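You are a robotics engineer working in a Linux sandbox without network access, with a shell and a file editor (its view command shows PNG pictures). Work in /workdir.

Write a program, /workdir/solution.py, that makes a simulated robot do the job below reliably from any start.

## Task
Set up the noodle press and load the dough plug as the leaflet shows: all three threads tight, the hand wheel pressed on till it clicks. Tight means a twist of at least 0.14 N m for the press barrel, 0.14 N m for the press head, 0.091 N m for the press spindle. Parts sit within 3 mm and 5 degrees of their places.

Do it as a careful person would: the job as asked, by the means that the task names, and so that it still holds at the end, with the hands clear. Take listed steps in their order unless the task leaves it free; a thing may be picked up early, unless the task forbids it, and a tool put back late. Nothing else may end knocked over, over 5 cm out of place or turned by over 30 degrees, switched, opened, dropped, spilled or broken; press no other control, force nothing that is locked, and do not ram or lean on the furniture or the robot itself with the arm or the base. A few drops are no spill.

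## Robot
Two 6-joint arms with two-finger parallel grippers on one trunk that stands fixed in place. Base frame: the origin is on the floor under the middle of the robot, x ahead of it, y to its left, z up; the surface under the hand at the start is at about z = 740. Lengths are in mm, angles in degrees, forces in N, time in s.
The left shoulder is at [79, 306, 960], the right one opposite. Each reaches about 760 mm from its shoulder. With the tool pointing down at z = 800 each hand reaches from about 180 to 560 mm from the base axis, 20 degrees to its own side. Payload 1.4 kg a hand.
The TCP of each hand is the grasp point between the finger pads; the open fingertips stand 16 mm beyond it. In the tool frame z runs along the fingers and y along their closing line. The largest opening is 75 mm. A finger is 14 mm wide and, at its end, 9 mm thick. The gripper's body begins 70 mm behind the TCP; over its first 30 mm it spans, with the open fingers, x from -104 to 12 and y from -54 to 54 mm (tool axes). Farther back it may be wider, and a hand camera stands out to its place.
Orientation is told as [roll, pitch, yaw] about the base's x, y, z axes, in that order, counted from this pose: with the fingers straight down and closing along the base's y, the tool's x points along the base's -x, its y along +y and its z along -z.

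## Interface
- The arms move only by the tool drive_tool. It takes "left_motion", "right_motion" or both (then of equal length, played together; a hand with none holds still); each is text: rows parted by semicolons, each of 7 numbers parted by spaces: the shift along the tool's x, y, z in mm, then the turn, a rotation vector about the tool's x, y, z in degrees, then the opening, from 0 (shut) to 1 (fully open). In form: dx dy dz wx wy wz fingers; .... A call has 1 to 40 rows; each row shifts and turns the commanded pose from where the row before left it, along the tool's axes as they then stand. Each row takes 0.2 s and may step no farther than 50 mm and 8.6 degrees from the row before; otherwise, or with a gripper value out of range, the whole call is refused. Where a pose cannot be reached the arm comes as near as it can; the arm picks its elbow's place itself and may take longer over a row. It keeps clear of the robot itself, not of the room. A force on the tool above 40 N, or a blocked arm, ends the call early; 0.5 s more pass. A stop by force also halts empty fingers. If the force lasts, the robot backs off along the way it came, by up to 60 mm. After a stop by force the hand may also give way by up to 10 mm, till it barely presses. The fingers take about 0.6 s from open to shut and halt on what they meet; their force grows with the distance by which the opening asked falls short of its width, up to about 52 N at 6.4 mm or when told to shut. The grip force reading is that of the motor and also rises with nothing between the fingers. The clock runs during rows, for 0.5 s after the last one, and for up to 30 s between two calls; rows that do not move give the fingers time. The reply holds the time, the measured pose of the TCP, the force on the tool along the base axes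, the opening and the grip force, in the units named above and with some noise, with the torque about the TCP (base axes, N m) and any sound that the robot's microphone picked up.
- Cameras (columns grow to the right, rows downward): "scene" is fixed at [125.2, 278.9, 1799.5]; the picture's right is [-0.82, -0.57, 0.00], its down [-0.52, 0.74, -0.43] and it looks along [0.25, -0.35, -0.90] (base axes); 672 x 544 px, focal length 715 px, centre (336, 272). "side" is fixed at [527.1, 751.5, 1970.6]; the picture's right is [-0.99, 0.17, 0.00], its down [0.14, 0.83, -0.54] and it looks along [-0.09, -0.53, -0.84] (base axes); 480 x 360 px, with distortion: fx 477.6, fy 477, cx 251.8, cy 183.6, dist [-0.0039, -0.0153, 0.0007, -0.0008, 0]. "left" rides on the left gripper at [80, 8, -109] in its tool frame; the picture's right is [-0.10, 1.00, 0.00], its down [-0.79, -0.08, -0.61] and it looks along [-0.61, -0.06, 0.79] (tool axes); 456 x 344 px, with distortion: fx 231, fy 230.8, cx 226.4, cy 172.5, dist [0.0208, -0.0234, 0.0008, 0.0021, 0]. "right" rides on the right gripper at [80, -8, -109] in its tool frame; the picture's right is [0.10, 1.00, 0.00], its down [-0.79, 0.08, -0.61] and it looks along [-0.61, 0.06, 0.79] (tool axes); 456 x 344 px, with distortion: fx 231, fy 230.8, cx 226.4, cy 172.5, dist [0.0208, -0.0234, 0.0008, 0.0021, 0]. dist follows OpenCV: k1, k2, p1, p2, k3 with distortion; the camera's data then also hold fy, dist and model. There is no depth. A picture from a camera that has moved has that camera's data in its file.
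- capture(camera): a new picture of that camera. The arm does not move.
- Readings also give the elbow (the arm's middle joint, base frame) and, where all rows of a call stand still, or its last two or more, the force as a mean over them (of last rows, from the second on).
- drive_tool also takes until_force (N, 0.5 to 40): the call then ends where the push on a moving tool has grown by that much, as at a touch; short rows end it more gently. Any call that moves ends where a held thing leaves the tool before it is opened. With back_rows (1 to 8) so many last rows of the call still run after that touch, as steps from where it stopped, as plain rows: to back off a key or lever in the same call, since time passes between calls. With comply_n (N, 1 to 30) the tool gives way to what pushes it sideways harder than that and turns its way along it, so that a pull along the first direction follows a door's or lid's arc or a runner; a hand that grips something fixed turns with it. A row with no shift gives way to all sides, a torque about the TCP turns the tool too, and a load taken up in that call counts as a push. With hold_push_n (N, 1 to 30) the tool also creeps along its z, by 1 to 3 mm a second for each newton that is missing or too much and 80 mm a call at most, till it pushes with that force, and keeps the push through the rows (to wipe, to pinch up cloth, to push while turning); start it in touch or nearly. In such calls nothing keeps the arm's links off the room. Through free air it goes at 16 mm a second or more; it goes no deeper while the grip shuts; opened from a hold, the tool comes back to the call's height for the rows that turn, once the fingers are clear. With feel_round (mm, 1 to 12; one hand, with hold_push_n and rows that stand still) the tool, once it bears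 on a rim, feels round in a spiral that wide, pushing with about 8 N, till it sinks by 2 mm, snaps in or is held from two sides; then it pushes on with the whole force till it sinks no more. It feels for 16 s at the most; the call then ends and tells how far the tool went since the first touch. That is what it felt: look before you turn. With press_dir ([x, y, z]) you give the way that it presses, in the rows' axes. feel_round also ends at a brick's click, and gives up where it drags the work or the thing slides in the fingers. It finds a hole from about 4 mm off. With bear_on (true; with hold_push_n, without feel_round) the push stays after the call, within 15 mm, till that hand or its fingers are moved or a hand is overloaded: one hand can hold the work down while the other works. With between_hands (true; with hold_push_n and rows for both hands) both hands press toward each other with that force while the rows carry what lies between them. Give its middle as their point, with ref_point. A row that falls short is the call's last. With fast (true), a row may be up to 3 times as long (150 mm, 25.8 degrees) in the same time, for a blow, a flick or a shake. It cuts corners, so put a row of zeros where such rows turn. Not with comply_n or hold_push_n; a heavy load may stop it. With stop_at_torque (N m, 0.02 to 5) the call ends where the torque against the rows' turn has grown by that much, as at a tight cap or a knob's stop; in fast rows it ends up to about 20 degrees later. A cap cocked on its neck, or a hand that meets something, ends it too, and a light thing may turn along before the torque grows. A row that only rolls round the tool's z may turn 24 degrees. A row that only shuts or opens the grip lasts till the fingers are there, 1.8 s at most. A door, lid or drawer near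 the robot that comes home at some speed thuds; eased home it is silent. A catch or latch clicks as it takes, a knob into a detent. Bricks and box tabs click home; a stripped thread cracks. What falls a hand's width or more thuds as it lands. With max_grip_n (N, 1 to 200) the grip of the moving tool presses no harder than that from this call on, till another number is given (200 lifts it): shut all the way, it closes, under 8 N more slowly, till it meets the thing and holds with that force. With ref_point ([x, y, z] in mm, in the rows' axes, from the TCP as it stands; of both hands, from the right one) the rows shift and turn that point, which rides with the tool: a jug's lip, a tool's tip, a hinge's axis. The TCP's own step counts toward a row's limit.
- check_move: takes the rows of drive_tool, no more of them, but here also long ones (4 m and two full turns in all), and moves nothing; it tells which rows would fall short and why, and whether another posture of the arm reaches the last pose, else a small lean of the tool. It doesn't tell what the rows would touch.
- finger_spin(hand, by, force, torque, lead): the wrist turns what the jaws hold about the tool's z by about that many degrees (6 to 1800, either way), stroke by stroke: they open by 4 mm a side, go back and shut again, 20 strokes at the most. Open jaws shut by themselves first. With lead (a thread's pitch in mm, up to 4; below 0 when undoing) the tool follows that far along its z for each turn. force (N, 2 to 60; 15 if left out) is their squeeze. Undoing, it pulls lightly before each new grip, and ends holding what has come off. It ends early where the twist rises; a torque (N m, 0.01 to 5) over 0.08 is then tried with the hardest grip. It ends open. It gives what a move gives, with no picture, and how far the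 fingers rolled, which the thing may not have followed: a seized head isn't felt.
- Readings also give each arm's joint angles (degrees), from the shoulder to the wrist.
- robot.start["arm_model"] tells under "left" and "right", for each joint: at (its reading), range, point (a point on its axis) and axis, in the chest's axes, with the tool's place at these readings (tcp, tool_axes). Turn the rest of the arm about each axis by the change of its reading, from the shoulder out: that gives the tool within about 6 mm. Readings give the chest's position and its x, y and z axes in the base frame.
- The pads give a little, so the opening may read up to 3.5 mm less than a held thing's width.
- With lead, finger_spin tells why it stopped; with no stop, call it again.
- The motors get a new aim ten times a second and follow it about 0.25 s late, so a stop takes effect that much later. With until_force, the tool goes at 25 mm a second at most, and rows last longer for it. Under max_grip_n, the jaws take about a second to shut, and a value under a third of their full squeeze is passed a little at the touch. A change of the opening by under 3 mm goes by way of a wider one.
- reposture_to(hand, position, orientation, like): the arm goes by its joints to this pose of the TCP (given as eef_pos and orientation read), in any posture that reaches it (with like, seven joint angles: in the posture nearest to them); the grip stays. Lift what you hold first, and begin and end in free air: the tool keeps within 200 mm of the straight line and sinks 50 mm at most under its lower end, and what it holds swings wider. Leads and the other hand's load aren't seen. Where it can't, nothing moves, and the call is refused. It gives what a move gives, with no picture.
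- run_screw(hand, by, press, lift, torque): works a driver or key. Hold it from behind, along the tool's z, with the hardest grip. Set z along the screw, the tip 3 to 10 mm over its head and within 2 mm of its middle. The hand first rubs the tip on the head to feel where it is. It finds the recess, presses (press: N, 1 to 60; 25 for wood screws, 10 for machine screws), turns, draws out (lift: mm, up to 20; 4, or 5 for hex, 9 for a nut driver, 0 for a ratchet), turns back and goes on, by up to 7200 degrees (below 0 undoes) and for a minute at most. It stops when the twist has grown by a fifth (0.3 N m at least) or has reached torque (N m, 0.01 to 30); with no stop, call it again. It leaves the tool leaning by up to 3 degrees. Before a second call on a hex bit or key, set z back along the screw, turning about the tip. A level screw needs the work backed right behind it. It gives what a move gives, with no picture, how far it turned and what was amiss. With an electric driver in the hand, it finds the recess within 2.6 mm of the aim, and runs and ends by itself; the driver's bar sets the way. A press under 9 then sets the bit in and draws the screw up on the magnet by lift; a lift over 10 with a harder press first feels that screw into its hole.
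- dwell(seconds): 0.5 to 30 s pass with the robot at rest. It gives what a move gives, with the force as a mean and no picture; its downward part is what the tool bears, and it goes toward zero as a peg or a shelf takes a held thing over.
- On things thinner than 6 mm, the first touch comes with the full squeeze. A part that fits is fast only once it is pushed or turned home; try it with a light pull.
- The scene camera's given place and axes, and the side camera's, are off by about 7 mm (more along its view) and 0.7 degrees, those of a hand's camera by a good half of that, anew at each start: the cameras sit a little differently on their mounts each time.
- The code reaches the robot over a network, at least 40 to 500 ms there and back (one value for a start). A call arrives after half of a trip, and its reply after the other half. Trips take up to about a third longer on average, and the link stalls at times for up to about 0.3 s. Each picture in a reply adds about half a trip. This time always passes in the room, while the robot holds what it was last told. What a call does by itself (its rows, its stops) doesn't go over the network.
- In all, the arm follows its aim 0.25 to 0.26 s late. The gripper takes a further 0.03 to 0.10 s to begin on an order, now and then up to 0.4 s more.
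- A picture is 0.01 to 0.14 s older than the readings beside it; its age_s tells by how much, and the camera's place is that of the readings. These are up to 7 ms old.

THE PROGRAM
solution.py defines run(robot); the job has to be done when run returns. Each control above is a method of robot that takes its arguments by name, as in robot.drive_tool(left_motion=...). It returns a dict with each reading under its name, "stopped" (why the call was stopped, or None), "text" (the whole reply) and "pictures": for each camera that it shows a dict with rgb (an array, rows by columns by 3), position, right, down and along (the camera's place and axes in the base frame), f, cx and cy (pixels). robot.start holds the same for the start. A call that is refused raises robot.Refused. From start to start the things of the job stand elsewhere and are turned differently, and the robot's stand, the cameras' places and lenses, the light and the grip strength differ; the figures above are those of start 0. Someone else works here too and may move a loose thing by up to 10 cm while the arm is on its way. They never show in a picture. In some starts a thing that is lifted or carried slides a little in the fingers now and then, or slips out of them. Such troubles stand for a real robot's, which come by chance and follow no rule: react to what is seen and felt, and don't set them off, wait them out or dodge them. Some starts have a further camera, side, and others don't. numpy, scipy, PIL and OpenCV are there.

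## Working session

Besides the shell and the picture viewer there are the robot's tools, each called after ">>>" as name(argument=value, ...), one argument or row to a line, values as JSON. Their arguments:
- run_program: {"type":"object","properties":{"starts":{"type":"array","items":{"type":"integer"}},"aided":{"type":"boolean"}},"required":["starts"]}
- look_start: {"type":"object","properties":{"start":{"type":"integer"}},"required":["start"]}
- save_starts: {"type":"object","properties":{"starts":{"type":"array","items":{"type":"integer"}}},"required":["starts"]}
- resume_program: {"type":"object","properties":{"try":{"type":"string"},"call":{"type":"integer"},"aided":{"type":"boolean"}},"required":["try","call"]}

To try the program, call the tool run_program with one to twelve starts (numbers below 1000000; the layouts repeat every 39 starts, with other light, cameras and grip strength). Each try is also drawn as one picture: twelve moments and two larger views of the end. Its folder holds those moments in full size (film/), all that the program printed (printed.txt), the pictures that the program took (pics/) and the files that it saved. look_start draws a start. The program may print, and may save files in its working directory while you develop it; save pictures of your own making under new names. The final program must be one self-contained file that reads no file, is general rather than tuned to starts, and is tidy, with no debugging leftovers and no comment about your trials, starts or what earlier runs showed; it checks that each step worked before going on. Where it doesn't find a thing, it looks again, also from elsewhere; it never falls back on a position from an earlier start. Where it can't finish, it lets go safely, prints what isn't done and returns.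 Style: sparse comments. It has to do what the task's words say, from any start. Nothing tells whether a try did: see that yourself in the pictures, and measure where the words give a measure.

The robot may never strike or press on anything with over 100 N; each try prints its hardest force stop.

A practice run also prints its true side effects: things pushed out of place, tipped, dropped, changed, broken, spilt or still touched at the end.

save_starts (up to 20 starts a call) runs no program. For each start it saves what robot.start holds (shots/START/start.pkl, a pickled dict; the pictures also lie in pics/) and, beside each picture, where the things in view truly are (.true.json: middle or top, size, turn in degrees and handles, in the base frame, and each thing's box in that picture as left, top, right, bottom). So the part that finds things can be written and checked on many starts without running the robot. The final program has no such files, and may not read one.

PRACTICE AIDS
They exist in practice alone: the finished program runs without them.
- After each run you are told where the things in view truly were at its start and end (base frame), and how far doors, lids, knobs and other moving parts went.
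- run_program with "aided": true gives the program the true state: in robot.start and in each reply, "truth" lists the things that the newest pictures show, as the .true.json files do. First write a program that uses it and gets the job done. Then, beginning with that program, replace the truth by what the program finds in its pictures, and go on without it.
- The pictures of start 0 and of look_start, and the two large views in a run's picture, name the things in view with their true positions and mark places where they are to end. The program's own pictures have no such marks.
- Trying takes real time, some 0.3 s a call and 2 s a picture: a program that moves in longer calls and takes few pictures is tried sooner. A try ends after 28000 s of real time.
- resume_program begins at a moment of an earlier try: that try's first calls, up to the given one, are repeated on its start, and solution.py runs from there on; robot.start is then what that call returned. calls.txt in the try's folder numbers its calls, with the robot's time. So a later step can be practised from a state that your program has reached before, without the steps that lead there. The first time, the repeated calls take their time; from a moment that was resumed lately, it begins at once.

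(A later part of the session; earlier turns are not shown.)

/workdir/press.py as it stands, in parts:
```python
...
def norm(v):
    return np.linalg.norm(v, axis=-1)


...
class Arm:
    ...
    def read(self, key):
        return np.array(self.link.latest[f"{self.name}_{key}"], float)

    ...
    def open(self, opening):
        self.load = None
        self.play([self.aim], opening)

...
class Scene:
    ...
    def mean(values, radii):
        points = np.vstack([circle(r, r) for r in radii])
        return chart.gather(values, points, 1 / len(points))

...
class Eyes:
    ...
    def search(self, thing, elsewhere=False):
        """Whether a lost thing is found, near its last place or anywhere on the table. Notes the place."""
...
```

```bash
cd /workdir && cat src/f_finding.py
```

```text
# Finding things

# The heights of each thing's clearest outlines, and its colour inside the first of them: brightness,
# red and yellow as log ratios to the table's. The surest come first.
LOOKS = {
    "foot": ((13, 32), (-0.45, 0.5, 0.02)), "rack": ((26,), (-0.13, 0.25, 0.3)), "head": ((24,), (-0.4, 0.26, 0.95)),
    "piston": ((11,), (-0.45, -0.47, -0.35)), "die": ((17,), (-0.35, 0.25, 0.9)), "cradle": ((8,), (0.25, 0, 0)),
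    "dish": ((26,), (0.38, 0, 0)), "saucer": ((13,), (0.23, -0.12, -0.08)), "barrel": ((77,), (-0.15, 0, 0)),
    "wheel": ((24,), (-0.65, 0, 0)), "plug": ((38,), (0.35, 0.04, 0.04)), "spindle": ((43,), (0.1, 0, 0)),
}
# The tilts, besides upright, at which a part can come to rest when it has fallen.
RESTS = {"leg": (90,), "die": (90,), "barrel": (94, 180), "plug": (90,), "piston": (90, 124),
         "head": (90, 151, 180), "spindle": (90,), "wheel": (38, 90, 180)}
TABLE_AREA = (130, -760), (880, 560)
FOOT_AREA = (100, -500), (750, 400)
SWEEP = ((-15, 245, 960, (12,)), (0, 290, 960, (20, -18, -52)), (20, 440, 930, (-50, -28, -5, 18)))
STANDING = certainty(4, 4, 1, 0.5, 0.5, 5)
LYING = certainty(4, 4, 1.5, 2, 2, 6)
GOOD_FIT, FAIR_FIT = 0.72, 0.6
LEG_FLOOR, SAUCER_FLOOR = 6.0, 5.0


def tones(colours):
    return colours.mean(2), colours[..., 0] - colours[..., 1], colours[..., 1] - colours[..., 2]


def propose(chart, kind, count, area=True):
    """The likeliest upright places of a thing in the chart, with their scores."""
    (heights, colour), shape = LOOKS[kind], SHAPES[kind]
    _, colours, weight = chart.layer(heights[0])
    shown = np.float32(weight > 0.005)
    strange = shown * np.minimum(sum(((np.clip(tone, -0.75, most) - usual) / spread) ** 2 for tone, usual, spread, most
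                                     in zip(tones(colours), colour, (0.45, 0.14, 0.22), (1, 0.5, 2))), 4)
    yaws, scores = np.arange(0, shape.period or 1, 250 / shape.radius), []
    for yaw in yaws:
        points, tangents = apply(rz(yaw), shape.points), apply(rz(yaw), shape.tangents)
        levels, across = [abs(points[:, 2] - height) <= 2 for height in heights], tangents[:, 0] - 1j * tangents[:, 1]
        edges = np.mean([chart.gather(chart.layer(height)[0], points[level, :2], -across[level] ** 2 / level.sum())
                         for height, level in zip(heights, levels)], 0)
        rim = points[levels[0], :2] - 4 * unit(points[levels[0], :2])
        share = chart.gather(shown, rim, 1 / len(rim))
        scores.append(np.where(area & (share > 0.2), edges - 0.2 * chart.gather(strange, rim, 1 / len(rim)), -1))
    scores = np.array(scores)
    return [(shift(*chart.grid[cell], TABLE) @ rz(yaws[scores.argmax(0)[cell]]), scores.max(0)[cell])
            for cell in chart.peaks(scores.max(0), count, 20)]


def find_leaflet(chart, beyond_x):
    """The middle of the leaflet's lower edge: a step from dark to bright, of the board's length."""
    bright = chart.layer(0)[1].mean(2)
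    step = np.clip(np.c_[bright[:, 3:], bright[:, -3:]] - bright - 0.1, 0, 0.25)
    y = np.arange(-250, 251, 2)
    weights = np.where(abs(y) < LEAFLET_HALF_WIDTH, 1, -2)
    scores = {yaw: chart.gather(step, np.outer(y, rz(yaw)[:2, 1]), weights) * (chart.grid[..., 0] > beyond_x)
              for yaw in range(-12, 13)}
    yaw = max(scores, key=lambda yaw: scores[yaw].max())
    return shift(*chart.grid[chart.peaks(scores[yaw], 1, 0)[0]], TABLE) @ rz(yaw) @ shift(-3)


def find_platform(views):
    """How far out the robot's platform reaches: its lower edge is dark against the table."""
    chart = Chart([view for view in views if view.pose[0, 3] > 180], (120, -440), (205, 440))
    _, colours, weight = chart.layer(55)
    return chart.grid[0, np.gradient(colours.mean(2), axis=1)[(weight > 0.005).all(1)].sum(0).argmax(), 0] - 1


def centred(shape, place):
    """A shape's pose as seen from its own middle, in the base's axes."""
    return shift(*-apply(place, [0, 0, shape.height / 2])) @ place


def at_rest(shape, place):
    """How surely a shape that rests on something is at this place."""
    return STANDING if lean(place) < 12 else hinged(LYING, centred(shape, place))


def red_disc(chart, least=0.6, area=True):
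    """Roughly where the foot is, by its colour alone, if at least this share of it shows."""
    _, colours, weight = chart.layer(14)
    red = np.float32(tones(colours)[1] > 0.35)

    def mean(values, radii):
        points = np.vstack([circle(r, r) for r in radii])
        return chart.gather(values, points, 1 / len(points))

    share = mean(red, range(10, 85, 8))
    score = share - mean(red, (90, 98, 106)) - 0.2 * mean((weight > 0.005) - red, (74, 82))
    score[~(area & (share > least))] = -9
    return shift(*chart.grid[score > score.max() - 0.01].mean(0), TABLE) if score.max() > -9 else None


def sight_foot(view):
    place = red_disc(Chart([view], *FOOT_AREA))
    if place is None:
        return None
    best = max((view.fit(SHAPES["foot"], inv(view.pose) @ place @ rz(yaw), certainty(15, 15, 15, 4, 4, 30), widest=7)
                for yaw in range(0, 120, 15)), key=Fit.merit)
    return best if best.merit() > GOOD_FIT else None


class Eyes:
    """Calibrates the arms, charts the table and keeps track of the things on it."""

    def __init__(self, scene, arms):
        self.scene, self.arms, self.bare_spots = scene, arms, []
        self.views, self.layout = [], []  # the first pictures, and the shapes and places found in them

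    def take(self, arm):
        for other in self.arms:
            if other is not arm:
                self.scene.park(other)

    def look_from(self, arm, q):
        self.take(arm)
        self.scene.travel(arm, q, None if arm.load else FULL_OPENING)
        return arm.look()

    def sweep_stops(self, arm, offset=0):
        stops = [arm.solve(arm.base @ rz((bearing - offset) * arm.side) @ shift(radius, 0, height) @ hand(0, tilt))
                 for tilt, radius, height, bearings in SWEEP for bearing in bearings]
        gap = self.scene.gauge(arm, FULL_OPENING)
        return [q for q in stops if q is not None and gap(q) > 15]

    def sweep(self, arm, offset=0):
        return [self.look_from(arm, q) for q in self.sweep_stops(arm, offset)]

    def viewpoints(self, arm, spot, count):
        """Postures, as near and as unlike as may be, in which the hand camera sees the spot."""
        gap, found = self.scene.gauge(arm, FULL_OPENING, arm.load, bool(arm.load), TABLE + 15), []
        c, s = cos_sin(10 if arm.load else 22)
        for distance in range(300 if arm.load else 230, 640, 35):
            for yaw, tilt in itertools.product(sorted(range(-90, 91, 15), key=abs), (0, 12, -10, 24, 36)):
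                q = arm.solve(shift(*spot[:3, 3]) @ hand(arm.bearing(spot) + yaw, tilt)
                              @ shift(s * distance - 80, 0, 109 - c * distance), 3)
                if q is not None and gap(q) > 20 and not self.scene.hides(spot[:3, 3], arm.camera(q)[:3, 3]):
                    found.append(q)
            if len(found) > 4 * count:
                break
        chosen = found[:1]
        while len(chosen) < min(count, len(found)):
            chosen.append(max(found, key=lambda q: norm((q - chosen) * [2, 2, 2, 1, 1, 1]).min()))
        return chosen

    def views_of(self, arm, spot, count):
        """Pictures of a spot from several sides, each taken only when it is asked for."""
        for q in self.viewpoints(arm, spot, count):
            yield self.look_from(arm, q)

    def calibrate(self, arm, foot):
        """Learns an arm's errors from pictures of the foot, and gives the foot's place."""
        for attempt in range(3):
            views = self.sweep(arm, 8 * attempt)
            if not attempt:
                arm.fit_mount(views)
            spot = red_disc(Chart(views, *FOOT_AREA)) if foot is None or attempt == 1 else foot
            if spot is None:
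                continue
            views += [self.look_from(arm, q) for q in sorted(self.viewpoints(arm, spot, 9), key=lambda q: q[5])]
            sightings = [(view, fit) for view in views for fit in [sight_foot(view)] if fit]
            if len(sightings) < 6:
                continue
            place, misfits = arm.calibrate(sightings, on_table(sightings[-1][0].pose @ sightings[-1][1].pose))
            if (misfits < 60).sum() >= max(6, 0.65 * len(misfits)):
                self.views += views
                return place
            arm.set_errors(0 * arm.errors)
        raise Trouble(f"the {arm.name} hand camera could not be calibrated on the foot")

    def prepare(self):
        """The foot also ties the two arms' frames together, so it must not have been moved in between."""
        first, second = self.arms
        foot = self.calibrate(first, None)
        place = self.calibrate(second, foot)
        if apart(place, foot) > 12:
            foot = next((on_table(view.pose @ fit.pose) for view in self.views_of(first, place, 4)
                         for fit in [sight_foot(view)] if fit), place)
        second.frame = foot @ inv(place @ rz(120 * round(heading(inv(place) @ foot) / 120)))
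        second.set_errors(second.errors)
        for arm in self.arms:
            own = [view for view in self.views if view.arm is arm]
            _, colours, weight = Chart(own, (320, 150 * arm.side - 300), (520, 150 * arm.side + 300)).layer(0)
            arm.table_colour = np.exp(np.median(colours[weight > 0.01], 0) / 2)
        self.scene.platform_front = find_platform(self.views)
        self.note("foot", foot)
        self.chart_table()

    def note(self, kind, place, carrier=None):
        thing = self.scene.add(kind, place, carrier)
        self.layout.append((thing.shape, place))
        if kind == "rack":
            legs = [self.confirm("leg", place @ shift(*hole, LEG_FLOOR)) for hole in RACK_HOLES]
            if legs[-1][1] > legs[0][1]:
                thing.place, legs = place @ rz(180), legs[::-1]
            for leg, _ in legs[:3]:
                self.note("leg", leg, thing)

    def confirm(self, kind, place):
        """Fits a thing in the three first pictures that show its place best. Gives the place and the merit."""
        def setting(view):
            back = inv(view.pose)
            return back @ place, [(other, back @ there) for other, there in neighbours]

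        neighbours = [(other, there) for other, there in self.layout if 15 < apart(there, place) < 110]
        shape, prior = SHAPES[kind], certainty(3, 3, 1.5, 0.7, 0.7, 4)
        views = sorted(self.views, key=lambda view: -len(view.outline(shape, *setting(view))[0])
                       / norm((view.pose - place)[:3, 3]) ** 2)[:3]
        fits = [view.fit(shape, at, prior, others) for view in views for at, others in [setting(view)]]
        found = [view.pose @ fit.pose for view, fit in zip(views, fits)]
        middle = np.median([seen[:2, 3] for seen in found], 0)
        merits = sorted(fit.merit() * (norm(seen[:2, 3] - middle) < 6) for fit, seen in zip(fits, found))
        return shift(*middle, place[2, 3]) @ rz(heading(found[0])), merits[1]

    def identify(self, chart, kind, leniency):
        """Adds the thing to the scene if the chart shows it. Otherwise gives the places that came nearest."""
        saucers, options = self.scene.all("saucer"), []
        for place, score in propose(chart, kind, 8):
            if kind == "plug" and saucers and apart(place, saucers[0].place) < 25:
                place = shift(z=SAUCER_FLOOR) @ place
            elif self.scene.is_taken(place, 2):
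                continue
            if len(options) < 3 and self.scene.is_open(place[:3, 3]):
                options.append((*self.confirm(kind, place), score))
        good = [(2 * merit + score, place) for place, merit, score in options
                if min(merit + min(score, 0.5) / 5 - 0.81, (score - 0.2) / 2) > -leniency]
        if good:
            self.note(kind, max(good, key=lambda option: option[0])[1])
        return [] if good else [option[0] for option in options[:2]]

    def chart_table(self):
        for attempt in range(4):
            chart = Chart(self.views, *TABLE_AREA)
            self.scene.leaflet = find_leaflet(chart, self.scene.all("foot")[0].place[0, 3] + 85)
            doubts = {kind: self.identify(chart, kind, 0.025 * attempt) for kind in LOOKS if not self.scene.all(kind)}
            missing = [kind for kind in doubts if kind != "saucer" and not self.scene.all(kind)]
            if not missing or attempt == 3:
                break
            for arm in self.arms:
                spots = [spot for kind in missing for spot in doubts[kind] if spot[1, 3] * arm.side > 0]
                self.views += [view for spot in spots for view in self.views_of(arm, spot, 2)]
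                if attempt:
                    self.views += self.sweep(arm, 7 * attempt)
        self.scene.charted = True
        self.find_bare_spots()

    def find_bare_spots(self):
        """Spots (x, y, room) amid the things where a picture shows plain table, or where a known thing stands."""
        places, room = np.float32([thing.place[:2, 3] for thing in self.scene.things]), 0
        charts = [Chart([view], places.min(0) - 110, places.max(0) + 110) for view in self.views]
        grid = charts[0].grid
        known = np.any([norm(grid - [x, y]) < r + 25 for x, y, r, *_ in self.scene.posts()], 0)
        for edges, colours, weight in (chart.layer(0) for chart in charts):
            plain = np.all([abs(tone) < limit for tone, limit in zip(tones(colours), (0.35, 0.09, 0.09))], 0)
            bare = known | plain & (abs(edges) < 0.5) & (weight > 0.02)
            room = np.maximum(room, cv2.distanceTransform(np.uint8(bare), cv2.DIST_L2, 5) * Chart.CELL)
        spots = np.dstack([grid, room])[::5, ::5].reshape(-1, 3)
        self.bare_spots = [(x, y, np.inf) for x, y in places] + [
            (x, y, room) for x, y, room in spots if cv2.pointPolygonTest(cv2.convexHull(places), (x, y), True) > -40]

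    def fit(self, view, thing, place, prior=None, start=None, widest=3):
        back, moved = inv(view.pose), place @ inv(thing.place)
        others = [(other.shape, back @ there) for other in self.scene.things if other is not thing
                  for there in [moved @ other.place if other.root() is thing else other.place]
                  if apart(there, place) < 200] + [(self.scene, back)] * int(place[0, 3] < 300)
        return view.fit(thing.shape, back @ place, at_rest(thing.shape, place) if prior is None else prior, others,
                        None if start is None else back @ start, widest)

    def whereabouts(self, view, thing):
        """Places that a loose thing may have been pushed to, as far as the picture tells."""
        if thing.fallen or thing.kind not in LOOKS:
            return []
        chart, period = Chart([view], thing.place[:2, 3] - 220, thing.place[:2, 3] + 220), thing.shape.period or 1
        area = norm(chart.grid - thing.place[:2, 3]) < 125
        if thing.kind == "foot":
            spot = red_disc(chart, 0.12, area)
            return [] if spot is None else [spot @ rz(heading(thing.place) + yaw) for yaw in range(-45, 46, 15)]
        return [place @ rz(period * round(heading(inv(place) @ thing.place) / period))
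                for place, score in propose(chart, thing.kind, 4, area)
                if score > 0.08 and self.scene.is_open(place[:3, 3]) and not self.scene.is_taken(place, 0, thing)]

    def track(self, view, thing):
        """Whether the picture shows a thing at its place or, if it is loose, nearby. Notes the place."""
        fit = self.fit(view, thing, thing.place)
        if fit.merit() < GOOD_FIT + 0.06 and not thing.carrier:
            fits = [self.fit(view, thing, place, widest=7 if thing.kind == "foot" else 4)
                    for place in self.whereabouts(view, thing)]
            fit = max([fit] + [other for other in fits if other.merit() > GOOD_FIT + 0.03 and other.merit()
                               > fit.merit() + 0.08 * (apart(view.pose @ other.pose, thing.place) > 15)], key=Fit.merit)
        seen = view.pose @ fit.pose
        if fit.merit() < (FAIR_FIT if apart(seen, thing.place) < 3 else GOOD_FIT):
            return False
        if apart(seen, thing.place) > 5 or abs(heading(inv(thing.place) @ seen)) > 8:
            self.scene.move(thing, seen)
        thing.place = seen
        return True

    def follow(self, view, thing):
        """Tracks a thing that may have been moved together with what carries it."""
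        root = thing.root()
        return self.track(view, thing) or root is not thing and self.track(view, root) and self.track(view, thing)

    def look_for(self, arm, thing):
        """Whether a thing is seen about its place from somewhere else."""
        return any(self.follow(view, thing) for view in self.views_of(arm, thing.place, 4))

    def suspects(self, view, thing, near, radius, leaning=()):
        """Poses around a place, upright or fallen, at which the picture may show the thing. The best come first."""
        spots, tilts = self.scene.ledges(near, radius), (0, *RESTS.get(thing.kind, ()), *leaning)
        places = [place for tilt in tilts for place in view.scan(thing.shape, tilt, spots)]
        fits = [self.fit(view, thing, place) for place in places + [thing.place] + thing.guesses]
        return [view.pose @ fit.pose for fit in sorted(fits, key=Fit.merit)[::-1] if fit.merit() > FAIR_FIT]

    def is_plausible(self, thing, place, overlooked):
        """What the first pictures show as well, away from the parts, is some other thing."""
        if any(norm(untwist(inv(guess) @ place)[:5]) < 7 for guess in thing.guesses):
            return True
        if not (self.scene.is_open(apply(place, thing.shape.hull)).mean() > 0.5 and self.scene.can_rest(thing, place)):
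            return False
        if lean(place) < 12 and (overlooked or any(apart(place, there) < 20 for _, there in self.layout)):
            return True
        return self.confirm(thing.kind, place)[1] < FAIR_FIT

    def triangulate(self, views, thing, place):
        """The merit of the pose near a place that suits several pictures at once, and that pose."""
        def fits_within(spread, widest):
            prior = hinged(certainty(*[spread] * 6), shift(z=-thing.shape.height / 2))
            return [self.fit(view, thing, place, prior, widest=widest) for view in views]

        ground = apply(place, thing.shape.hull)[:, 2].min()
        for spread, widest in ((5, 5), (4, 4), (2, 2), (2, 2)):
            information, pull = hinged(certainty(15, 15, 0.5, 10, 10, 10), centred(thing.shape, place)), 0
            for view, fit in zip(views, fits_within(spread, widest)):
                weight = fit.weight(1.5, 1.5, 1.5, 0.7, 0.7, 0.7)
                information, pull = information + weight, pull + weight @ untwist(inv(place) @ view.pose @ fit.pose)
            place = place @ twist(np.linalg.solve(information, pull))
            place = shift(z=ground - apply(place, thing.shape.hull)[:, 2].min()) @ place
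        fits = fits_within(1, 2)
        shares = np.array([min(fit.count / 40, 1) for fit in fits])
        misses = norm(np.array([(view.pose @ fit.pose - place)[:3, 3] for view, fit in zip(views, fits)]))
        return shares @ ([fit.quality for fit in fits] - (misses / 25) ** 2) / max(shares.sum(), 2.5), place

    def examine(self, thing, near, radius, overlooked, views):
        """The merit and the pose around a place on which pictures from several sides agree best."""
        for arm in sorted(self.arms, key=lambda arm: apart(arm.base, near)):
            views += self.views_of(arm, near, 4 - len(views))
        leaning = (74, 106) if thing.kind in ("leg", "spindle") else (45,)
        options = [place for view in views for place in itertools.islice(
            (place for place in self.suspects(view, thing, near, radius, leaning)
             if self.is_plausible(thing, place, overlooked)), 3)]
        best = 0, None
        for place in options:
            found = self.triangulate(views, thing, place)
            if found[0] > best[0] and self.is_plausible(thing, found[1], overlooked):
                best = found
        if thing.kind == "leg" and best[0] and lean(best[1]) > 12:  # its two ends look much alike
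            best = max(best, self.triangulate(views, thing, best[1] @ shift(z=thing.shape.height) @ ry(180)),
                       key=lambda option: option[0])
        return best

    def clues(self, thing, elsewhere, overlooked):
        """Where to look closely: at its last place, and then wherever the sweeps show something like it."""
        if not elsewhere:
            yield thing.place, 110, []
        seen = [thing.place] * 2 * elsewhere
        for offset, arm in itertools.product((0, 14), sorted(self.arms, key=lambda arm: apart(arm.base, thing.place))):
            for view in (self.look_from(arm, q) for q in self.sweep_stops(arm, offset)):
                for place in self.suspects(view, thing, view.pose @ shift(z=260), 330):
                    is_new = sum(apart(place, other) < 30 for other in seen) < 2
                    if is_new and self.is_plausible(thing, place, overlooked):
                        seen.append(place)
                        yield place @ shift(z=thing.shape.height / 2), 40, [view]
                        break

    def search(self, thing, elsewhere=False):
        """Whether a lost thing is found, near its last place or anywhere on the table. Notes the place."""
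        overlooked = elsewhere and not thing.guesses
        self.scene.things.remove(thing)
        self.scene.charted = False
        try:
            for near, radius, views in self.clues(thing, elsewhere, overlooked):
                least = GOOD_FIT if views else FAIR_FIT + 0.07
                merit, found = self.examine(thing, near, radius, overlooked, views)
                if merit > least:
                    if apart(found, thing.place) > 5:
                        thing.carrier, thing.screwed_in = None, 0.0
                    self.scene.move(thing, found)
                    return True
            return False
        finally:
            self.scene.things.append(thing)
            self.scene.charted = True

    def watch(self, view, near):
        """Checks on the loose things around a place."""
        for thing in self.scene.things:
            if not thing.carrier and thing is not view.arm.load and 10 < apart(thing.place, near) < 220:
                at = inv(view.pose) @ thing.place
                if len(view.outline(thing.shape, at)[0]) > 0.3 * len(thing.shape.points):
                    before = thing.place
                    if self.track(view, thing) and apart(thing.place, before) < 5:
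                        thing.place = before
```

```bash
cd /workdir && cat src/c_vision.py; cat src/b_shapes.py
```

```text
# Vision

FINGER_CORNERS = np.array([
    [[-43.8, 2.1, -30.1], [-8.75, 0.2, 10.45], [4.55, 0.8, 16.35], [7.4, 2.6, 12.8], [8.15, 7.05, -15.05],
     [7.6, 22.95, -51.55], [3.95, 25.65, -69.25]],
    [[-53.8, 1.85, -42.25], [-6.9, -0.85, 11.9], [4.7, 0.05, 16.0], [7.8, 1.35, 12.2], [8.05, 5.95, -14.6],
     [8.25, 23.2, -56.2], [6.65, 24.55, -64.75]]])
PALM_CORNERS = np.array([[9, -57, -67], [9, 57, -67]])


class Fingers:
    """The outline of the fingers in their hand's picture, in the tool frame."""

    def __init__(self, side, width):
        self.corners = (FINGER_CORNERS + [0, width / 2, 0]) * [[[1, side, 1]], [[1, -side, 1]]]
        self.rows = np.array([[*point, *unit(b - a)] for finger in self.corners
                              for a, b, count in zip(finger, finger[1:], (22, 7, 2, 10, 30, 12))
                              for point in a + (b - a) * np.linspace(0.1, 0.9, count)[:, None]])

    def edges(self, _eye):
        return self.rows[:, :3], self.rows[:, 3:]

    def hides(self, points, _eye):
        return np.zeros(len(points), bool)


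@dataclass
class Fit:
    """A shape's pose in the camera frame, how sure it is, and how much of the outline was met."""
    pose: np.ndarray
    information: np.ndarray
    quality: float = 0.0
    count: int = 0

    def merit(self):
        return self.quality * min(1, self.count / 30)

    def weight(self, *spreads):
        """Its information, given that the camera's own pose is no surer than this."""
        return self.information @ np.linalg.inv(np.eye(6) + np.diag(spreads) ** 2 @ self.information)


def camera_pose(picture):
    u, _, vt = np.linalg.svd(np.c_[picture["right"], picture["down"], picture["along"]])
    return pose(u @ vt, picture["position"])


def certainty(*spreads):
    return np.diag(1 / np.array(spreads, float) ** 2)


def hinged(information, joint):
    """Information about a pose, from that about a frame in which it stands at joint."""
    axes = joint[:3, :3]
    carried = np.block([[axes, np.radians(np.cross(joint[:3, 3], axes.T).T)], [0 * axes, axes]])
    return carried.T @ information @ carried


def edge_map(image):
    """The edges of an image as complex numbers of twice their angle, at most 1 strong."""
    slope = (cv2.Sobel(image, -1, 1, 0) + 1j * cv2.Sobel(image, -1, 0, 1)) / 8
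    edge = (slope * slope).sum(2)
    return edge / (abs(edge) + 3 * np.sqrt(abs(edge)) + 6)


class View:
    """One picture of a hand camera."""

    def __init__(self, arm, picture):
        self.arm, self.rgb = arm, picture["rgb"]
        self.joints = inverse(arm.side, camera_pose(picture) @ inv(arm.given_mount))
        self.fingers = Fingers(arm.side, arm.width())
        self.focal = np.array([picture["f"], picture.get("fy", picture["f"])])
        self.centre = np.array([picture["cx"], picture["cy"]])
        self.distortion = np.array(picture.get("dist", np.zeros(5)), float)
        self.size = np.array(self.rgb.shape[1::-1])
        self.image = cv2.GaussianBlur(np.sqrt(self.rgb.astype(np.float32) + 8) * 20, (0, 0), 0.6)
        self.mask_fingers()

    @property
    def pose(self):
        return self.arm.camera(self.joints)

    def mask_fingers(self):
        mask = np.zeros(self.rgb.shape[:2], np.uint8)
        for corners in (*self.fingers.corners, PALM_CORNERS):
            top = self.project(apply(inv(self.arm.mount), corners))
            outline = np.vstack([top, [[top[-1, 0], len(mask)], [top[0, 0], len(mask)]]])
            cv2.fillPoly(mask, [np.round(outline).astype(np.int32)], 1)
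        self.mask = cv2.dilate(mask, np.ones((5, 5), np.uint8))

    def project(self, points):
        p = points[..., :2] / np.maximum(points[..., 2:], 1)
        r = np.minimum((p * p).sum(-1, keepdims=True), 2.5)
        k1, k2, p1, p2, k3 = self.distortion[:5]
        p = p * (1 + r * (k1 + r * (k2 + r * k3))) + 2 * p[..., :1] * p[..., 1:] * [p1, p2] + (r + 2 * p * p) * [p2, p1]
        return p * self.focal + self.centre

    def outline(self, shape, at, others=()):
        """The visible edge points of a shape at a pose in the camera frame, their pixels and normals."""
        eye = inv(at)[:3, 3]
        points, tangents = shape.edges(eye)
        seen = apply(at, points)
        pixels = self.project(seen)
        shown = ((pixels > 3) & (pixels < self.size - 4)).all(1) & (seen[:, 2] > 20)
        if shape is not self.fingers:
            u, v = np.round(pixels[shown]).astype(int).T
            shown[shown] = (self.mask[v, u] == 0) | (apply(self.arm.mount, seen[shown])[:, 0] > 11)
        shown[shown] = ~shape.hides(points[shown], eye)
        for other, place in others:
            back = inv(place)
            shown[shown] = ~other.hides(apply(back, seen[shown]), back[:3, 3], 1.5)
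        along = self.project(seen[shown] + 0.1 * tangents[shown] @ at[:3, :3].T) - pixels[shown]
        return points[shown], pixels[shown], unit(along)[:, ::-1] * [1, -1]

    def crossings(self, pixels, normals, reach):
        """Offsets and strengths of the picture's edges along the normals."""
        steps = np.arange(-reach - 1, reach + 1.1, 0.5)
        line, along = pixels[:, None] + steps[:, None] * normals[:, None], normals[:, None, ::-1] * [1, -1]
        colours = sum(cv2.remap(self.image, np.float32(line + k * along), None, cv2.INTER_CUBIC,
                                borderMode=cv2.BORDER_REPLICATE) for k in (-1.2, 0, 1.2)) / 3
        change = norm(colours[:, 2:] - colours[:, :-2])
        before, here, after = change[:, :-2], change[:, 1:-1], change[:, 2:]
        peak = (here > before) & (here >= after)
        offsets = steps[2:-2] + 0.25 * peak * (before - after) / np.where(peak, before - 2 * here + after, -1)
        return offsets, peak * here ** 2 / (here ** 2 + 25) * np.sqrt(here / (here + 20))

    def fit(self, shape, expected, prior, others=(), start=None, widest=3):
        """Moves a shape's outline onto the edges of the picture, from so many pixels away."""
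        at = expected if start is None else start
        for width in (width for width in (7, 5, 4, 3, 2, 1.3, 0.9, 0.7) if width <= widest):
            points, pixels, normals = self.outline(shape, at, others)
            if len(points) < 8:
                return Fit(expected, np.zeros((6, 6)))
            offsets, strengths = self.crossings(pixels, normals, int(2.5 * width + 1.5))
            seen = apply(at, points)
            slopes = np.stack([((self.project(seen + 0.1 * axis) - pixels) * normals).sum(1) * 10
                               for axis in at[:3, :3].T], 1)
            jacobian = np.c_[slopes, np.radians(np.cross(points, slopes))]
            pull, step = prior @ untwist(inv(expected) @ at), np.zeros(6)
            for _ in range(5):
                likely = strengths * np.exp(-0.5 * ((offsets - (jacobian @ step)[:, None]) / width) ** 2)
                total = likely.sum(1) + 1e-12
                met = total / (total + 0.08)
                weighted = jacobian.T * met / max(width, 1) ** 2
                information = weighted @ jacobian
                step = np.linalg.solve(information + prior, weighted @ ((likely * offsets).sum(1) / total) - pull)
            at = at @ twist(step)
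        return Fit(at, information, met.mean(), len(points))

    def scan(self, shape, tilt, spots):
        """Tries a shape at rest on each spot, turned every way. Gives the likeliest poses."""
        back, rest, found = inv(self.pose), shape.resting(tilt), []
        edges = gaussian_filter(edge_map(self.image) * (1 - self.mask), 1.0)
        busy = maximum_filter(abs(edges), 15) > 0.2

        def sample(image, seen):
            u, v = np.moveaxis(np.clip(self.project(seen) + 0.5, 0, self.size - 1).astype(int), -1, 0)
            return image[v, u]

        middles = apply(back, spots + apply(rest, [0, 0, shape.height / 2]))
        spots = spots[sample(busy, middles) & (abs(self.project(middles) - self.size / 2) < self.size / 2).all(1)]
        tiles = np.unique(spots // [48, 48, 1], axis=0, return_inverse=True)[1].ravel()
        for tile in (spots[tiles == index] for index in set(tiles)):
            for yaw in np.arange(0, 360 if tilt % 180 else shape.period or 1, 10):
                at = back @ shift(*tile.mean(0)) @ rz(yaw) @ rest
                points, _, normals = self.outline(shape, at)
                if len(points) > 20:
                    some = np.linspace(0, len(points) - 1, 60).astype(int)
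                    seen = apply(at, points[some]) + ((tile - tile.mean(0)) @ back[:3, :3].T)[:, None]
                    scores = (sample(edges, seen) @ (normals[some] @ [1, -1j]) ** 2).real
                    found.append((scores.max(), shift(*tile[scores.argmax()]) @ rz(yaw) @ rest))
        best = []
        for _, place in sorted(found, key=lambda option: -option[0])[:60]:
            if all(norm(untwist(inv(other) @ place)) > 25 for other in best):
                best.append(place)
        return best[:6]


class Chart:
    """A top view of part of the table, merged from pictures at any height above it."""
    CELL = 2.5

    def __init__(self, views, low, high):
        self.views, self.layers = views, {}
        self.grid = np.stack(np.meshgrid(*[np.arange(a, b, self.CELL) for a, b in zip(low, high)]), -1)

    def layer(self, height):
        """Edges, colours and how well each cell was seen."""
        if height not in self.layers:
            edges, colours, total = 0, 0, 1e-6
            for view in self.views:
                back = inv(view.pose)
                seen = self.grid @ back[:3, :2].T + apply(back, [0, 0, TABLE + height])
                pixels = np.float32(view.project(seen))
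                image = cv2.remap(view.image, pixels, None, cv2.INTER_LINEAR, borderMode=cv2.BORDER_REPLICATE)
                shown = cv2.erode(cv2.remap(1 - view.mask, pixels, None, cv2.INTER_NEAREST), np.ones((3, 3)))
                weight = np.float32(shown * (seen[..., 2] > 20) * (300 / norm(seen)) ** 4)
                edges = edges + weight * edge_map(image)
                colours = colours + weight[..., None] * 2 * np.log(image / view.arm.table_colour)
                total = total + weight
            self.layers[height] = edges / total, colours / total[..., None], total
        return self.layers[height]

    def gather(self, values, points, weights):
        """For each cell, the weighted sum of the values at these offsets from it."""
        cells = np.round(np.asarray(points) / self.CELL).astype(int)
        half = abs(cells).max()
        kernel = np.zeros((2 * half + 1, 2 * half + 1), np.result_type(weights, np.float32))
        np.add.at(kernel, (half - cells[:, 1], half - cells[:, 0]), weights)
        return fftconvolve(values, kernel, "same").real

    def peaks(self, score, count, spacing):
        found, score = [], score.copy()
        for _ in range(count):
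            cell = np.unravel_index(score.argmax(), score.shape)
            found.append(cell)
            score[norm(self.grid - self.grid[cell]) < spacing] = -np.inf
        return found


# Shapes

SOFT = "soft"


class Shape:
    """Turned bodies (x, y, profile) and slabs (outline, its scale and z from the bottom up).

    A profile runs up the outside and down the inside as (r, z); a SOFT corner shows no edge.
    """

    def __init__(self, bodies, slabs=(), posts=(), period=0):
        self.period = period
        self.sections = [(scale * outline, z) for outline, levels in slabs for scale, z in levels]
        self.walls = [(outline, np.arange(z0 + 1, z1, 2)) for outline, levels in slabs
                      for (k0, z0), (k1, z1) in zip(levels, levels[1:]) if k0 == k1]
        self.cones = np.array([[x, y, *a[:2], *b[:2]]
                               for x, y, profile in bodies for a, b in zip(profile, profile[1:])], float)
        rows = []
        for x, y, profile in bodies:
            for r, z in (corner for corner in profile if len(corner) == 2 and corner[0] > 0):
                rows += [[x + r * c, y + r * s, z, -s, c, 0, *np.zeros(6)]
                         for c, s in circle(1, int(np.clip(r * 2.5, 16, 130)), 1)]
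        for outline, levels in slabs:
            for a, b in zip(outline, np.roll(outline, -1, 0)):
                count, (c, s) = int(norm(b - a) / 3) + 1, unit(b - a)
                faces = [(0, 0, -1), *((s, -c, (k0 - k1) * (a @ [s, -c]) / (z1 - z0))
                                       for (k0, z0), (k1, z1) in zip(levels, levels[1:])), (0, 0, 1)]
                rows += [[*k * (a + (b - a) * (i + 0.5) / count), z, c, s, 0, *under, *over]
                         for i in range(count) for (k, z), under, over in zip(levels, faces, faces[1:])]
        self.points, self.tangents, *self.faces = np.hsplit(np.array(rows), 4)
        rising = self.cones[self.cones[:, 5] > self.cones[:, 3]]
        self.flanks = np.array([[*cone, (i + 0.5) / count, side] for cone in rising
                                for count in [int((cone[5] - cone[3]) / 2)]
                                for i in range(count) for side in (1, -1)])
        self.posts = np.array([[x, y, max(r0, r1), z0, z1] for x, y, r0, z0, r1, z1 in rising] + list(posts))
        self.height = self.posts[:, 4].max()
        self.radius = (norm(self.posts[:, :2]) + self.posts[:, 2]).max()
        self.hull = np.array([[x + u, y + v, z] for x, y, r, *levels in self.posts
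                              for u, v in circle(r, int(r / 2.5) + 3) for z in levels])
        self.skin = np.array([[x + u, y + v, z] for x, y, r, low, high in self.posts for u, v in circle(r, 16)
                              for z in np.linspace(low, high, int((high - low) / 4) + 2)])

    def resting(self, tilt):
        """The pose in which the shape lies on the ground at this tilt, with its middle over the origin."""
        tilted = ry(tilt) @ shift(z=-self.height / 2)
        return shift(z=-apply(tilted, self.hull)[:, 2].min()) @ tilted

    def edges(self, eye):
        """Points and tangents of the corners and of the outline as seen from the eye."""
        x, y, r0, z0, r1, z1, share, side = self.flanks.T
        r, z = r0 + (r1 - r0) * share, z0 + (z1 - z0) * share
        graze = (r + (r1 - r0) / (z1 - z0) * (eye[2] - z)) / np.hypot(eye[0] - x, eye[1] - y)
        a = np.arctan2(eye[1] - y, eye[0] - x) + side * np.arccos(np.clip(graze, -1, 1))
        points = np.c_[x + r * np.cos(a), y + r * np.sin(a), z]
        tangents = unit(np.c_[(r1 - r0) * np.cos(a), (r1 - r0) * np.sin(a), z1 - z0])
        ribs = [[*outline[end], z] for outline, heights in self.walls
                for end in np.angle((eye[:2] - outline) @ [1, 1j] / complex(*eye[:2])).argsort()[[0, -1]]
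                for z in heights]
        under, over = (((eye - self.points) * face).sum(1) for face in self.faces)
        shown = np.r_[under * over <= 0, abs(graze) < 0.9, np.ones(len(ribs), bool)]
        return (np.vstack([self.points, points, *ribs])[shown],
                np.vstack([self.tangents, tangents, np.tile([0, 0, 1], (len(ribs), 1))])[shown])

    def hides(self, points, eye, near=0.6):
        """Which of the points the shape hides from the eye."""
        rays = unit(eye - points)
        x, y, r0, z0, r1, z1 = self.cones.T
        px, py, pz = points[:, :1] - x, points[:, 1:2] - y, points[:, 2:]
        dx, dy, dz = np.hsplit(rays, 3)
        flat = z0 == z1
        slope = (r1 - r0) / np.where(flat, 1, z1 - z0)
        r = r0 + slope * (pz - z0)
        a, b = dx * dx + dy * dy - (slope * dz) ** 2, px * dx + py * dy - r * slope * dz
        with np.errstate(all="ignore"):
            root = np.sqrt(b * b - a * (px * px + py * py - r * r))
            t = (z0 - pz) / dz
            r = np.hypot(px + t * dx, py + t * dy)
            hit = flat & (t > near) & ((r - r0) * (r - r1) <= 0)
            for t in ((root - b) / a, (-root - b) / a):
                hit |= ~flat & (t > near) & ((pz + t * dz - z0) * (pz + t * dz - z1) <= 0)
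            hit = hit.any(1)
            for outline, level in self.sections:
                t = (level - points[:, 2]) / rays[:, 2]
                p = (points + t[:, None] * rays)[:, None, :2] - outline
                e = np.roll(outline, -1, 0) - outline
                crossed = (p[..., 1] * (p[..., 1] - e[:, 1]) < 0) & (p[..., 0] < e[:, 0] * p[..., 1] / e[:, 1])
                hit |= (t > near) & (crossed.sum(1) % 2 == 1)
        return hit


def turned(*profile):
    return Shape([(0, 0, profile)])


def box(x0, x1, half):
    return np.array([[x0, -half], [x1, -half], [x1, half], [x0, half]], float)


SOCKETS = circle(66, 3)
RACK_HOLES = np.array([[-75, 0], [-25, 0], [25, 0], [75, 0]])  # the last one is too narrow for a leg
SHAPES = {
    "foot": Shape(
        [(0, 0, [(85, 0, SOFT), (85, 12), (83, 14), (36, 14), (36, 18), (32.5, 18), (32.5, 14), (0, 14)])]
        + [(x, y, [(11.7, 14), (11.7, 32), (7.8, 32, SOFT), (6.3, 30.6), (6.3, 14, SOFT)]) for x, y in SOCKETS],
        period=120),
    "dish": turned((31, 0), (40.8, 12.6), (45.6, 27.7), (43, 27.5, SOFT), (38.5, 13.9, SOFT), (28.2, 5.3), (0, 5.3)),
    "leg": turned((0, 0), (6, 0), (6, 76), (4.4, 76, SOFT), (4.4, 83, SOFT), (2, 89), (0, 89)),
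    "cradle": Shape(
        [(0, 0, [(30, 0), (30, 8), (24.8, 8, SOFT), (24.8, 17), (21.5, 17), (21.5, 7.5, SOFT), (16.8, 7.5),
                 (16.8, 0, SOFT)])]
        + [(x, y, [(12, 0), (12, 8), (4.9, 8), (4.9, 0, SOFT)]) for x, y in SOCKETS],
        [(box(28, 58, 8) @ rz(angle)[:2, :2], [(1, 0), (1, 8)]) for angle in (0, 120, 240)],
        [(x, y, 11, 0, 8) for x, y in circle(42, 3)], period=120),
    "die": turned((0, 0), (20, 0, SOFT), (21, 1), (21, 17), (20, 18, SOFT), (0, 18)),
    "barrel": turned((29, 0), (29, 15), (24.5, 15), (24.5, 77), (21.6, 77), (21.6, 10), (24.8, 10, SOFT), (24.8, 0),
                     (29, 0, SOFT)),
    "plug": turned((0, 0), (17, 0, SOFT), (19, 4), (19, 36), (15, 40), (0, 40)),
    "piston": turned((0, 0), (21, 0), (21, 11), (9, 11), (9, 28.5), (0, 30)),
    "head": turned((29, 0), (29, 24.2), (11, 24.2), (11, 34), (6.4, 34), (5.1, 32.5), (5.6, 21), (19.5, 21, SOFT),
                   (19.5, 7), (24.8, 7, SOFT), (24.8, 0), (29, 0, SOFT)),
    "spindle": turned((0, 0), (4.6, 0), (4.6, 29, SOFT), (13, 29), (13, 43), (4.45, 43), (4.45, 51, SOFT),
                      (3.2, 55), (0, 55)),
    "wheel": Shape(
        [(0, 0, [(4.8, 0), (11.6, 0), (11.6, 12.6, SOFT)])],
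        [(circle(1, 48) * (25.9 - 1.9 * np.cos(np.arange(48) * np.pi / 4))[:, None],
          [(0.87, 12.6), (1, 14.3), (1, 23.8), (0.86, 26.5)])],
        [(0, 0, 28, 14, 27)], period=60),
    "rack": Shape(
        [(x, y, [(6.5, 20, SOFT), (7, 26)]) for x, y in RACK_HOLES],
        [(box(-100.5, 100.5, 30.3), [(1, 0), (1, 26)])],
        [(x, 0, 32, 0, 26) for x in range(-72, 73, 24)] + [(x, y, 9, 0, 26) for x, y in box(-93, 93, 23)],
        period=180),
    "saucer": turned((30, 0, SOFT), (50, 14), (32, 4, SOFT), (0, 4)),
}
```

```bash
cd /workdir && cat > tmp/sp2.py <<'EOF'
import glob,pickle,re,numpy as np,sys,collections
np.set_printoptions(suppress=True,precision=1,linewidth=200)
R=collections.defaultdict(list)
def err(l):
    m=re.search(r'err\[(.*?)\]',l); return np.array(m.group(1).split(),float) if m else None
for r in sorted(glob.glob('runs/03[7-9]_*')+glob.glob('runs/04[0-6]_*')):
    try: T=open(r+'/trace.txt').read().split('\n');L=pickle.load(open(r+'/log.pkl','rb'))
    except: continue
    kind=None;ld=tr=None;berth=False
    for l in T:
        if '========' in l: kind=l.split()[4]
        if ' put ' in l: berth='berth' in l
        if '  load ' in l: ld=l
        if '  track ' in l: tr=l
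        if '  line_up ' in l and berth and 'TROUBLE' not in l and ld and tr and 'True' in tr:
            n=int(l.split()[0]);a,b=err(ld),err(tr)
            if a is None or b is None or int(tr.split()[0])!=n: continue
            cam,p=next(iter(L[n]['r']['pictures'].items()))
            load=np.array(re.search(r'true\[(.*?)\]',ld).group(1).split(),float)
            ray=load-np.array(p['position']);u=np.r_[ray[:2],0]/np.linalg.norm(ray[:2]);v=np.cross([0,0,1],u)
            M=np.array([u,v,[0,0,1]]);el=np.degrees(np.arctan2(-ray[2],np.linalg.norm(ray[:2])))
            R[kind].append((r[5:].replace('_start','_'),cam,el,M@(a-b),M@a,M@b))
pickle.dump(dict(R),open('tmp/sp2.pkl','wb'))
for k,v in R.items():
    E=np.array([x[3] for x in v]);print(k.ljust(8),len(v),'el %.0f'%np.mean([x[2] for x in v]),'rel mean',np.median(E,0),'sd',E.std(0),'| load z %.1f±%.1f guide z %.1f±%.1f'%(np.mean([x[4][2] for x in v]),np.std([x[4][2] for x in v]),np.mean([x[5][2] for x in v]),np.std([x[5][2] for x in v])))
for x in R[sys.argv[1]]: print(x[0],x[1],'%.0f'%x[2],x[3],x[4],x[5])
EOF
python tmp/sp2.py spindle
```

```text
dish     40 el 49 rel mean [ 1.5 -0.2  0.3] sd [0.8 0.5 0.6] | load z 1.2±0.9 guide z 0.8±0.8
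leg      114 el 53 rel mean [ 0.2  0.1 -0.2] sd [1.5 0.6 1.4] | load z 0.1±1.3 guide z 0.1±0.6
cradle   38 el 46 rel mean [-0.   0.1  0.4] sd [0.8 0.4 0.8] | load z 0.5±0.8 guide z 0.1±0.3
die      37 el 57 rel mean [ 0.8  0.  -1.1] sd [0.6 0.4 0.8] | load z -1.2±0.7 guide z -0.1±0.4
barrel   39 el 56 rel mean [-1.   0.1  0.9] sd [0.8 0.5 1.1] | load z 0.8±1.0 guide z -0.3±0.5
plug     34 el 52 rel mean [ 0.8  0.3 -1.2] sd [1.1 0.5 0.8] | load z -0.2±0.6 guide z 1.1±0.9
piston   34 el 53 rel mean [ 2.2  0.2 -1.4] sd [1.  0.5 0.9] | load z -0.5±0.6 guide z 0.8±0.9
head     33 el 44 rel mean [0.3 0.2 0.3] sd [1.1 0.5 1. ] | load z 1.0±0.5 guide z 0.6±1.1
spindle  29 el 41 rel mean [ 1.4 -0.  -0.6] sd [1.1 0.5 1. ] | load z -0.5±1.0 guide z 0.3±0.3
wheel    28 el 41 rel mean [-0.3  0.1  0.8] sd [2.2 0.5 1.3] | load z 0.4±1.4 guide z -0.3±0.9
037_18 left 29 [ 1.1 -0.2 -0.2] [ 3.2  0.5 -0.3] [ 2.1  0.7 -0.1]
037_24 right 40 [ 2.2 -0.6 -1.4] [ 3.7  0.6 -0.8] [1.5 1.2 0.6]
037_26 right 48 [ 1.6 -0.3 -1.8] [ 1.8 -1.1 -1.6] [ 0.2 -0.8  0.2]
037_27 left 42 [ 0.4 -0.4  0.5] [ 1.  -0.6  1.1] [ 0.6 -0.2  0.6]
037_28 left 48 [ 0.1 -0.2  0.2] [3.2 0.6 0.7] [3.  0.7 0.5]
037_29 left 41 [ 0.8  0.2 -0.8] [ 1.2 -0.6 -0.5] [ 0.4 -0.8  0.3]
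037_30 right 46 [ 1.7  0.9 -1.7] [ 3.8 -2.  -1.7] [ 2.2 -2.9  0. ]
037_31 left 14 [ 1.8 -0.1  0.2] [0.5 0.6 0.4] [-1.3  0.7  0.2]
037_32 right 46 [ 1.6  0.4 -1.4] [ 3.4  2.3 -0.9] [1.9 1.8 0.5]
037_34 right 47 [ 2.8 -0.  -2.1] [ 2.2 -0.5 -1.8] [-0.6 -0.5  0.3]
037_37 left 29 [ 2.5 -0.5 -0.2] [ 4.9  0.8 -0.2] [2.4 1.3 0. ]
038_18 left 29 [-0.9  0.2  0.4] [ 1.3 -0.3  0.7] [ 2.2 -0.4  0.3]
038_35 right 43 [ 3.2  0.1 -1.3] [ 3.6 -2.9 -0.2] [ 0.4 -3.   1.1]
038_36 right 45 [-0.4 -0.1  0.5] [1.6 1.5 1. ] [2.  1.6 0.5]
038_38 right 33 [ 1.1 -0.3 -0.2] [2.2 0.3 0.4] [1.1 0.6 0.6]
038_40 right 46 [ 1.1  0.7 -0.9] [ 1.8 -6.4 -0.7] [ 0.7 -7.1  0.2]
038_46 right 42 [ 3.6  0.2 -1.4] [ 3.9  2.2 -1. ] [0.3 2.  0.4]
038_47 right 41 [ 3.2 -0.  -2. ] [ 4.  -0.9 -1.6] [ 0.8 -0.9  0.4]
039_45 right 46 [ 2.9  0.9 -2.3] [ 2.2  1.7 -1.6] [-0.7  0.8  0.7]
040_48 right 35 [ 0.4 -0.7  0.4] [0.1 0.8 1. ] [-0.3  1.5  0.6]
040_49 right 56 [ 1.3 -0.4 -0.6] [2.4 2.  0.1] [1.1 2.4 0.7]
040_50 left 44 [ 1.4 -0.  -0.5] [2.6 0.5 0.1] [1.1 0.5 0.6]
040_52 right 45 [ 2.5  0.2 -2.4] [ 2.8 -1.1 -1.6] [ 0.3 -1.3  0.8]
040_53 left 35 [ 2.6  0.8 -0.7] [ 3.5  0.9 -0.3] [0.9 0.1 0.4]
040_76 left 17 [ 0.2 -0.2  0.3] [ 0.2  0.6 -0.2] [ 0.   0.7 -0.5]
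040_82 left 46 [ 0.7 -0.1  0. ] [-0.8 -3.6 -0.2] [-1.5 -3.4 -0.2]
040_84 right 47 [ 2.1 -0.7 -3.1] [ 1.7 -0.1 -2.9] [-0.4  0.6  0.2]
043_207 left 47 [ 0.9  0.2 -0.6] [ 3.2 -3.5 -0.8] [ 2.3 -3.7 -0.2]
043_51 left 48 [0.4 1.  0.2] [ 2.1 -1.   0.3] [ 1.7 -2.   0.1]
```

```bash
cd /workdir && cat > tmp/sp3.py <<'EOF'
import glob,pickle,re,numpy as np,sys,collections
np.set_printoptions(suppress=True,precision=1,linewidth=200)
R=collections.defaultdict(list)
def vec(l,key):
    m=re.search(key+r'\[(.*?)\]',l); return np.array(m.group(1).split(),float) if m else None
U=lambda v:v/np.linalg.norm(v)
for r in sorted(glob.glob('runs/03[7-9]_*')+glob.glob('runs/04[0-6]_*')+sum((glob.glob('runs/%s_*'%a) for a in sys.argv[2:]),[])):
    try: T=open(r+'/trace.txt').read().split('\n');L=pickle.load(open(r+'/log.pkl','rb'));K=pickle.load(open(r+'/keep.pkl','rb'))
    except: continue
    F={(f[0],f[1]):f for f in K['fits'][::-1]}
    kind=None;ld=tr=pre=None;berth=False;slid=False
    for l in T:
        if '========' in l: kind=l.split()[4]
        if ' put ' in l: berth='berth' in l
        if '  load ' in l: ld=l; slid|='slid' in l
        if '  track ' in l:
            tr=l
            if l.split()[3]==kind: own=l
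        if '  take_hold ' in l: pre=own;slid=False
        if '  line_up ' in l and berth and 'TROUBLE' not in l and ld and tr and 'True' in tr and not slid:
            n=int(l.split()[0]);a,b=vec(ld,'err'),vec(tr,'err');e0=vec(pre,'err')
            if a is None or b is None or e0 is None or int(tr.split()[0])!=n or ' t0 ' not in pre: continue
            cam,p=next(iter(L[n]['r']['pictures'].items()))
            ray=U(vec(ld,'true')-p['position'])
            p0=next(iter(L[int(pre.split()[0])]['r']['pictures'].values()));ray0=U(vec(pre,'true')+[0,0,20]-p0['position'])
            f=F[n,kind];rc=U(f[3][:3,3]);back=(f[2][:3,3]-f[3][:3,3])@rc
            e=(a-b)@ray;s=-e0[2]/ray0[2]
            R[kind].append((r[5:].replace('_start','_'),cam,e,e+back,e+back+s,s,a@ray,b@ray,np.degrees(np.arcsin(-ray0[2]))))
for k,v in R.items():
    E=np.array([x[2:] for x in v]);print(k.ljust(8),len(v),' '.join('%s %4.1f±%.1f'%(n,E[:,i].mean(),E[:,i].std()) for i,n in enumerate(('now','first','level','s','load','guide'))),' mix %4.1f±%.1f'%((E[:,[0,2]].mean(1)).mean(),E[:,[0,2]].mean(1).std()))
for x in R[sys.argv[1]]: print(x[0],x[1],np.array(x[2:]))
EOF
python tmp/sp3.py spindle
```

```text
Traceback (most recent call last):
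  File "/workdir/tmp/sp3.py", line 10, in <module>
    F={(f[0],f[1]):f for f in K['fits'][::-1]}
                              ~^^^^^^^^
KeyError: 'fits'
```

```bash
cd /workdir && sed -i "s/^    F={/    if 'fits' not in K: continue\n    F={/" tmp/sp3.py && python tmp/sp3.py spindle
```

```text
dish     39 now  0.7±0.8 first  1.8±1.4 level  1.1±1.8 s -0.7±1.2 load -0.7±1.5 guide -1.4±1.3  mix  0.9±1.0
leg      92 now  0.4±1.3 first  0.0±2.2 level -1.1±2.2 s -1.1±1.3 load -0.3±1.4 guide -0.6±1.1  mix -0.4±1.7
cradle   35 now -0.2±0.9 first -0.3±1.2 level -1.4±3.0 s -1.0±2.0 load -0.7±1.1 guide -0.4±1.0  mix -0.8±1.9
die      36 now  1.5±0.8 first  1.4±0.8 level -0.9±1.1 s -2.2±1.0 load  1.2±1.0 guide -0.3±0.9  mix  0.3±0.7
barrel   39 now -1.4±1.2 first -1.7±1.1 level -1.6±1.2 s  0.2±1.0 load -1.0±1.4 guide  0.5±1.0  mix -1.5±1.0
plug     34 now  1.5±0.8 first  1.0±1.1 level  2.1±1.7 s  1.0±1.1 load  0.3±1.1 guide -1.2±1.4  mix  1.8±1.1
piston   33 now  2.4±0.7 first  2.4±1.2 level  1.7±1.4 s -0.7±1.2 load  1.3±1.4 guide -1.1±1.1  mix  2.1±1.0
head     32 now -0.1±0.9 first  0.1±1.1 level  0.5±2.0 s  0.4±1.3 load -0.5±1.0 guide -0.4±1.3  mix  0.2±1.4
spindle  29 now  1.7±1.4 first  1.1±1.6 level  0.9±1.9 s -0.2±1.6 load  2.0±1.4 guide  0.4±0.9  mix  1.3±1.3
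wheel    26 now -0.6±1.6 first -0.5±1.6 level -0.2±1.6 s  0.2±1.5 load  0.3±1.6 guide  0.9±1.5  mix -0.4±1.3
037_18 left [ 1.  -0.7 -2.5 -1.8  3.   1.9 26.1]
037_24 right [ 2.6  0.7  0.9  0.2  3.3  0.7 40.2]
037_26 right [ 2.4  2.7  1.3 -1.4  2.4 -0.  46.5]
037_27 left [-0.  -1.3 -0.8  0.5  0.   0.  38.9]
037_28 left [-0.1 -0.7 -0.5  0.1  1.6  1.6 46.4]
037_29 left [ 1.1  0.7  1.8  1.1  1.2  0.1 39. ]
037_30 right [ 2.4  2.5  0.3 -2.2  3.9  1.5 46.7]
037_31 left [ 1.7  1.5  0.8 -0.6  0.4 -1.3  9.2]
037_32 right [ 2.1 -0.4  0.3  0.7  3.   0.9 47.3]
037_34 right [ 3.4  3.3  1.8 -1.5  2.8 -0.6 48.3]
037_37 left [ 2.2  1.5  2.4  0.9  4.4  2.1 25.8]
038_18 left [-1.  -1.6 -3.2 -1.6  0.8  1.8 26.2]
038_35 right [ 3.2  1.3  2.8  1.6  2.8 -0.5 39.6]
038_36 right [-0.7 -1.6 -1.5  0.1  0.4  1.1 48.2]
038_38 right [ 1.   0.1  0.7  0.5  1.6  0.6 34.6]
038_40 right [ 1.4  1.9  1.9 -0.   1.7  0.3 46.2]
038_46 right [ 3.6  3.4  1.3 -2.1  3.6 -0.  41.7]
038_47 right [ 3.7  3.5  2.3 -1.2  4.   0.3 40.2]
039_45 right [ 3.6  3.2  1.1 -2.1  2.7 -1.  46.3]
040_48 right [ 0.1  0.1  1.9  1.8 -0.5 -0.6 33.2]
040_49 right [ 1.2  1.2  1.4  0.2  1.3  0.  56.4]
040_50 left [ 1.4 -0.2 -0.5 -0.3  1.8  0.4 40.5]
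040_52 right [ 3.5  3.   1.1 -1.9  3.1 -0.4 46.4]
040_53 left [ 2.5  1.2  2.5  1.3  3.   0.5 32.4]
040_76 left [ 0.1  2.7  7.4  4.7  0.3  0.2 14.8]
040_82 left [ 0.5  0.4  0.2 -0.1 -0.4 -0.9 45.2]
040_84 right [ 3.7  2.7 -1.1 -3.9  3.3 -0.4 46.5]
043_207 left [ 1.   0.7  0.9  0.3  2.8  1.7 46.9]
043_51 left [ 0.1 -0.5  0.1  0.7  1.2  1.1 46.9]
```

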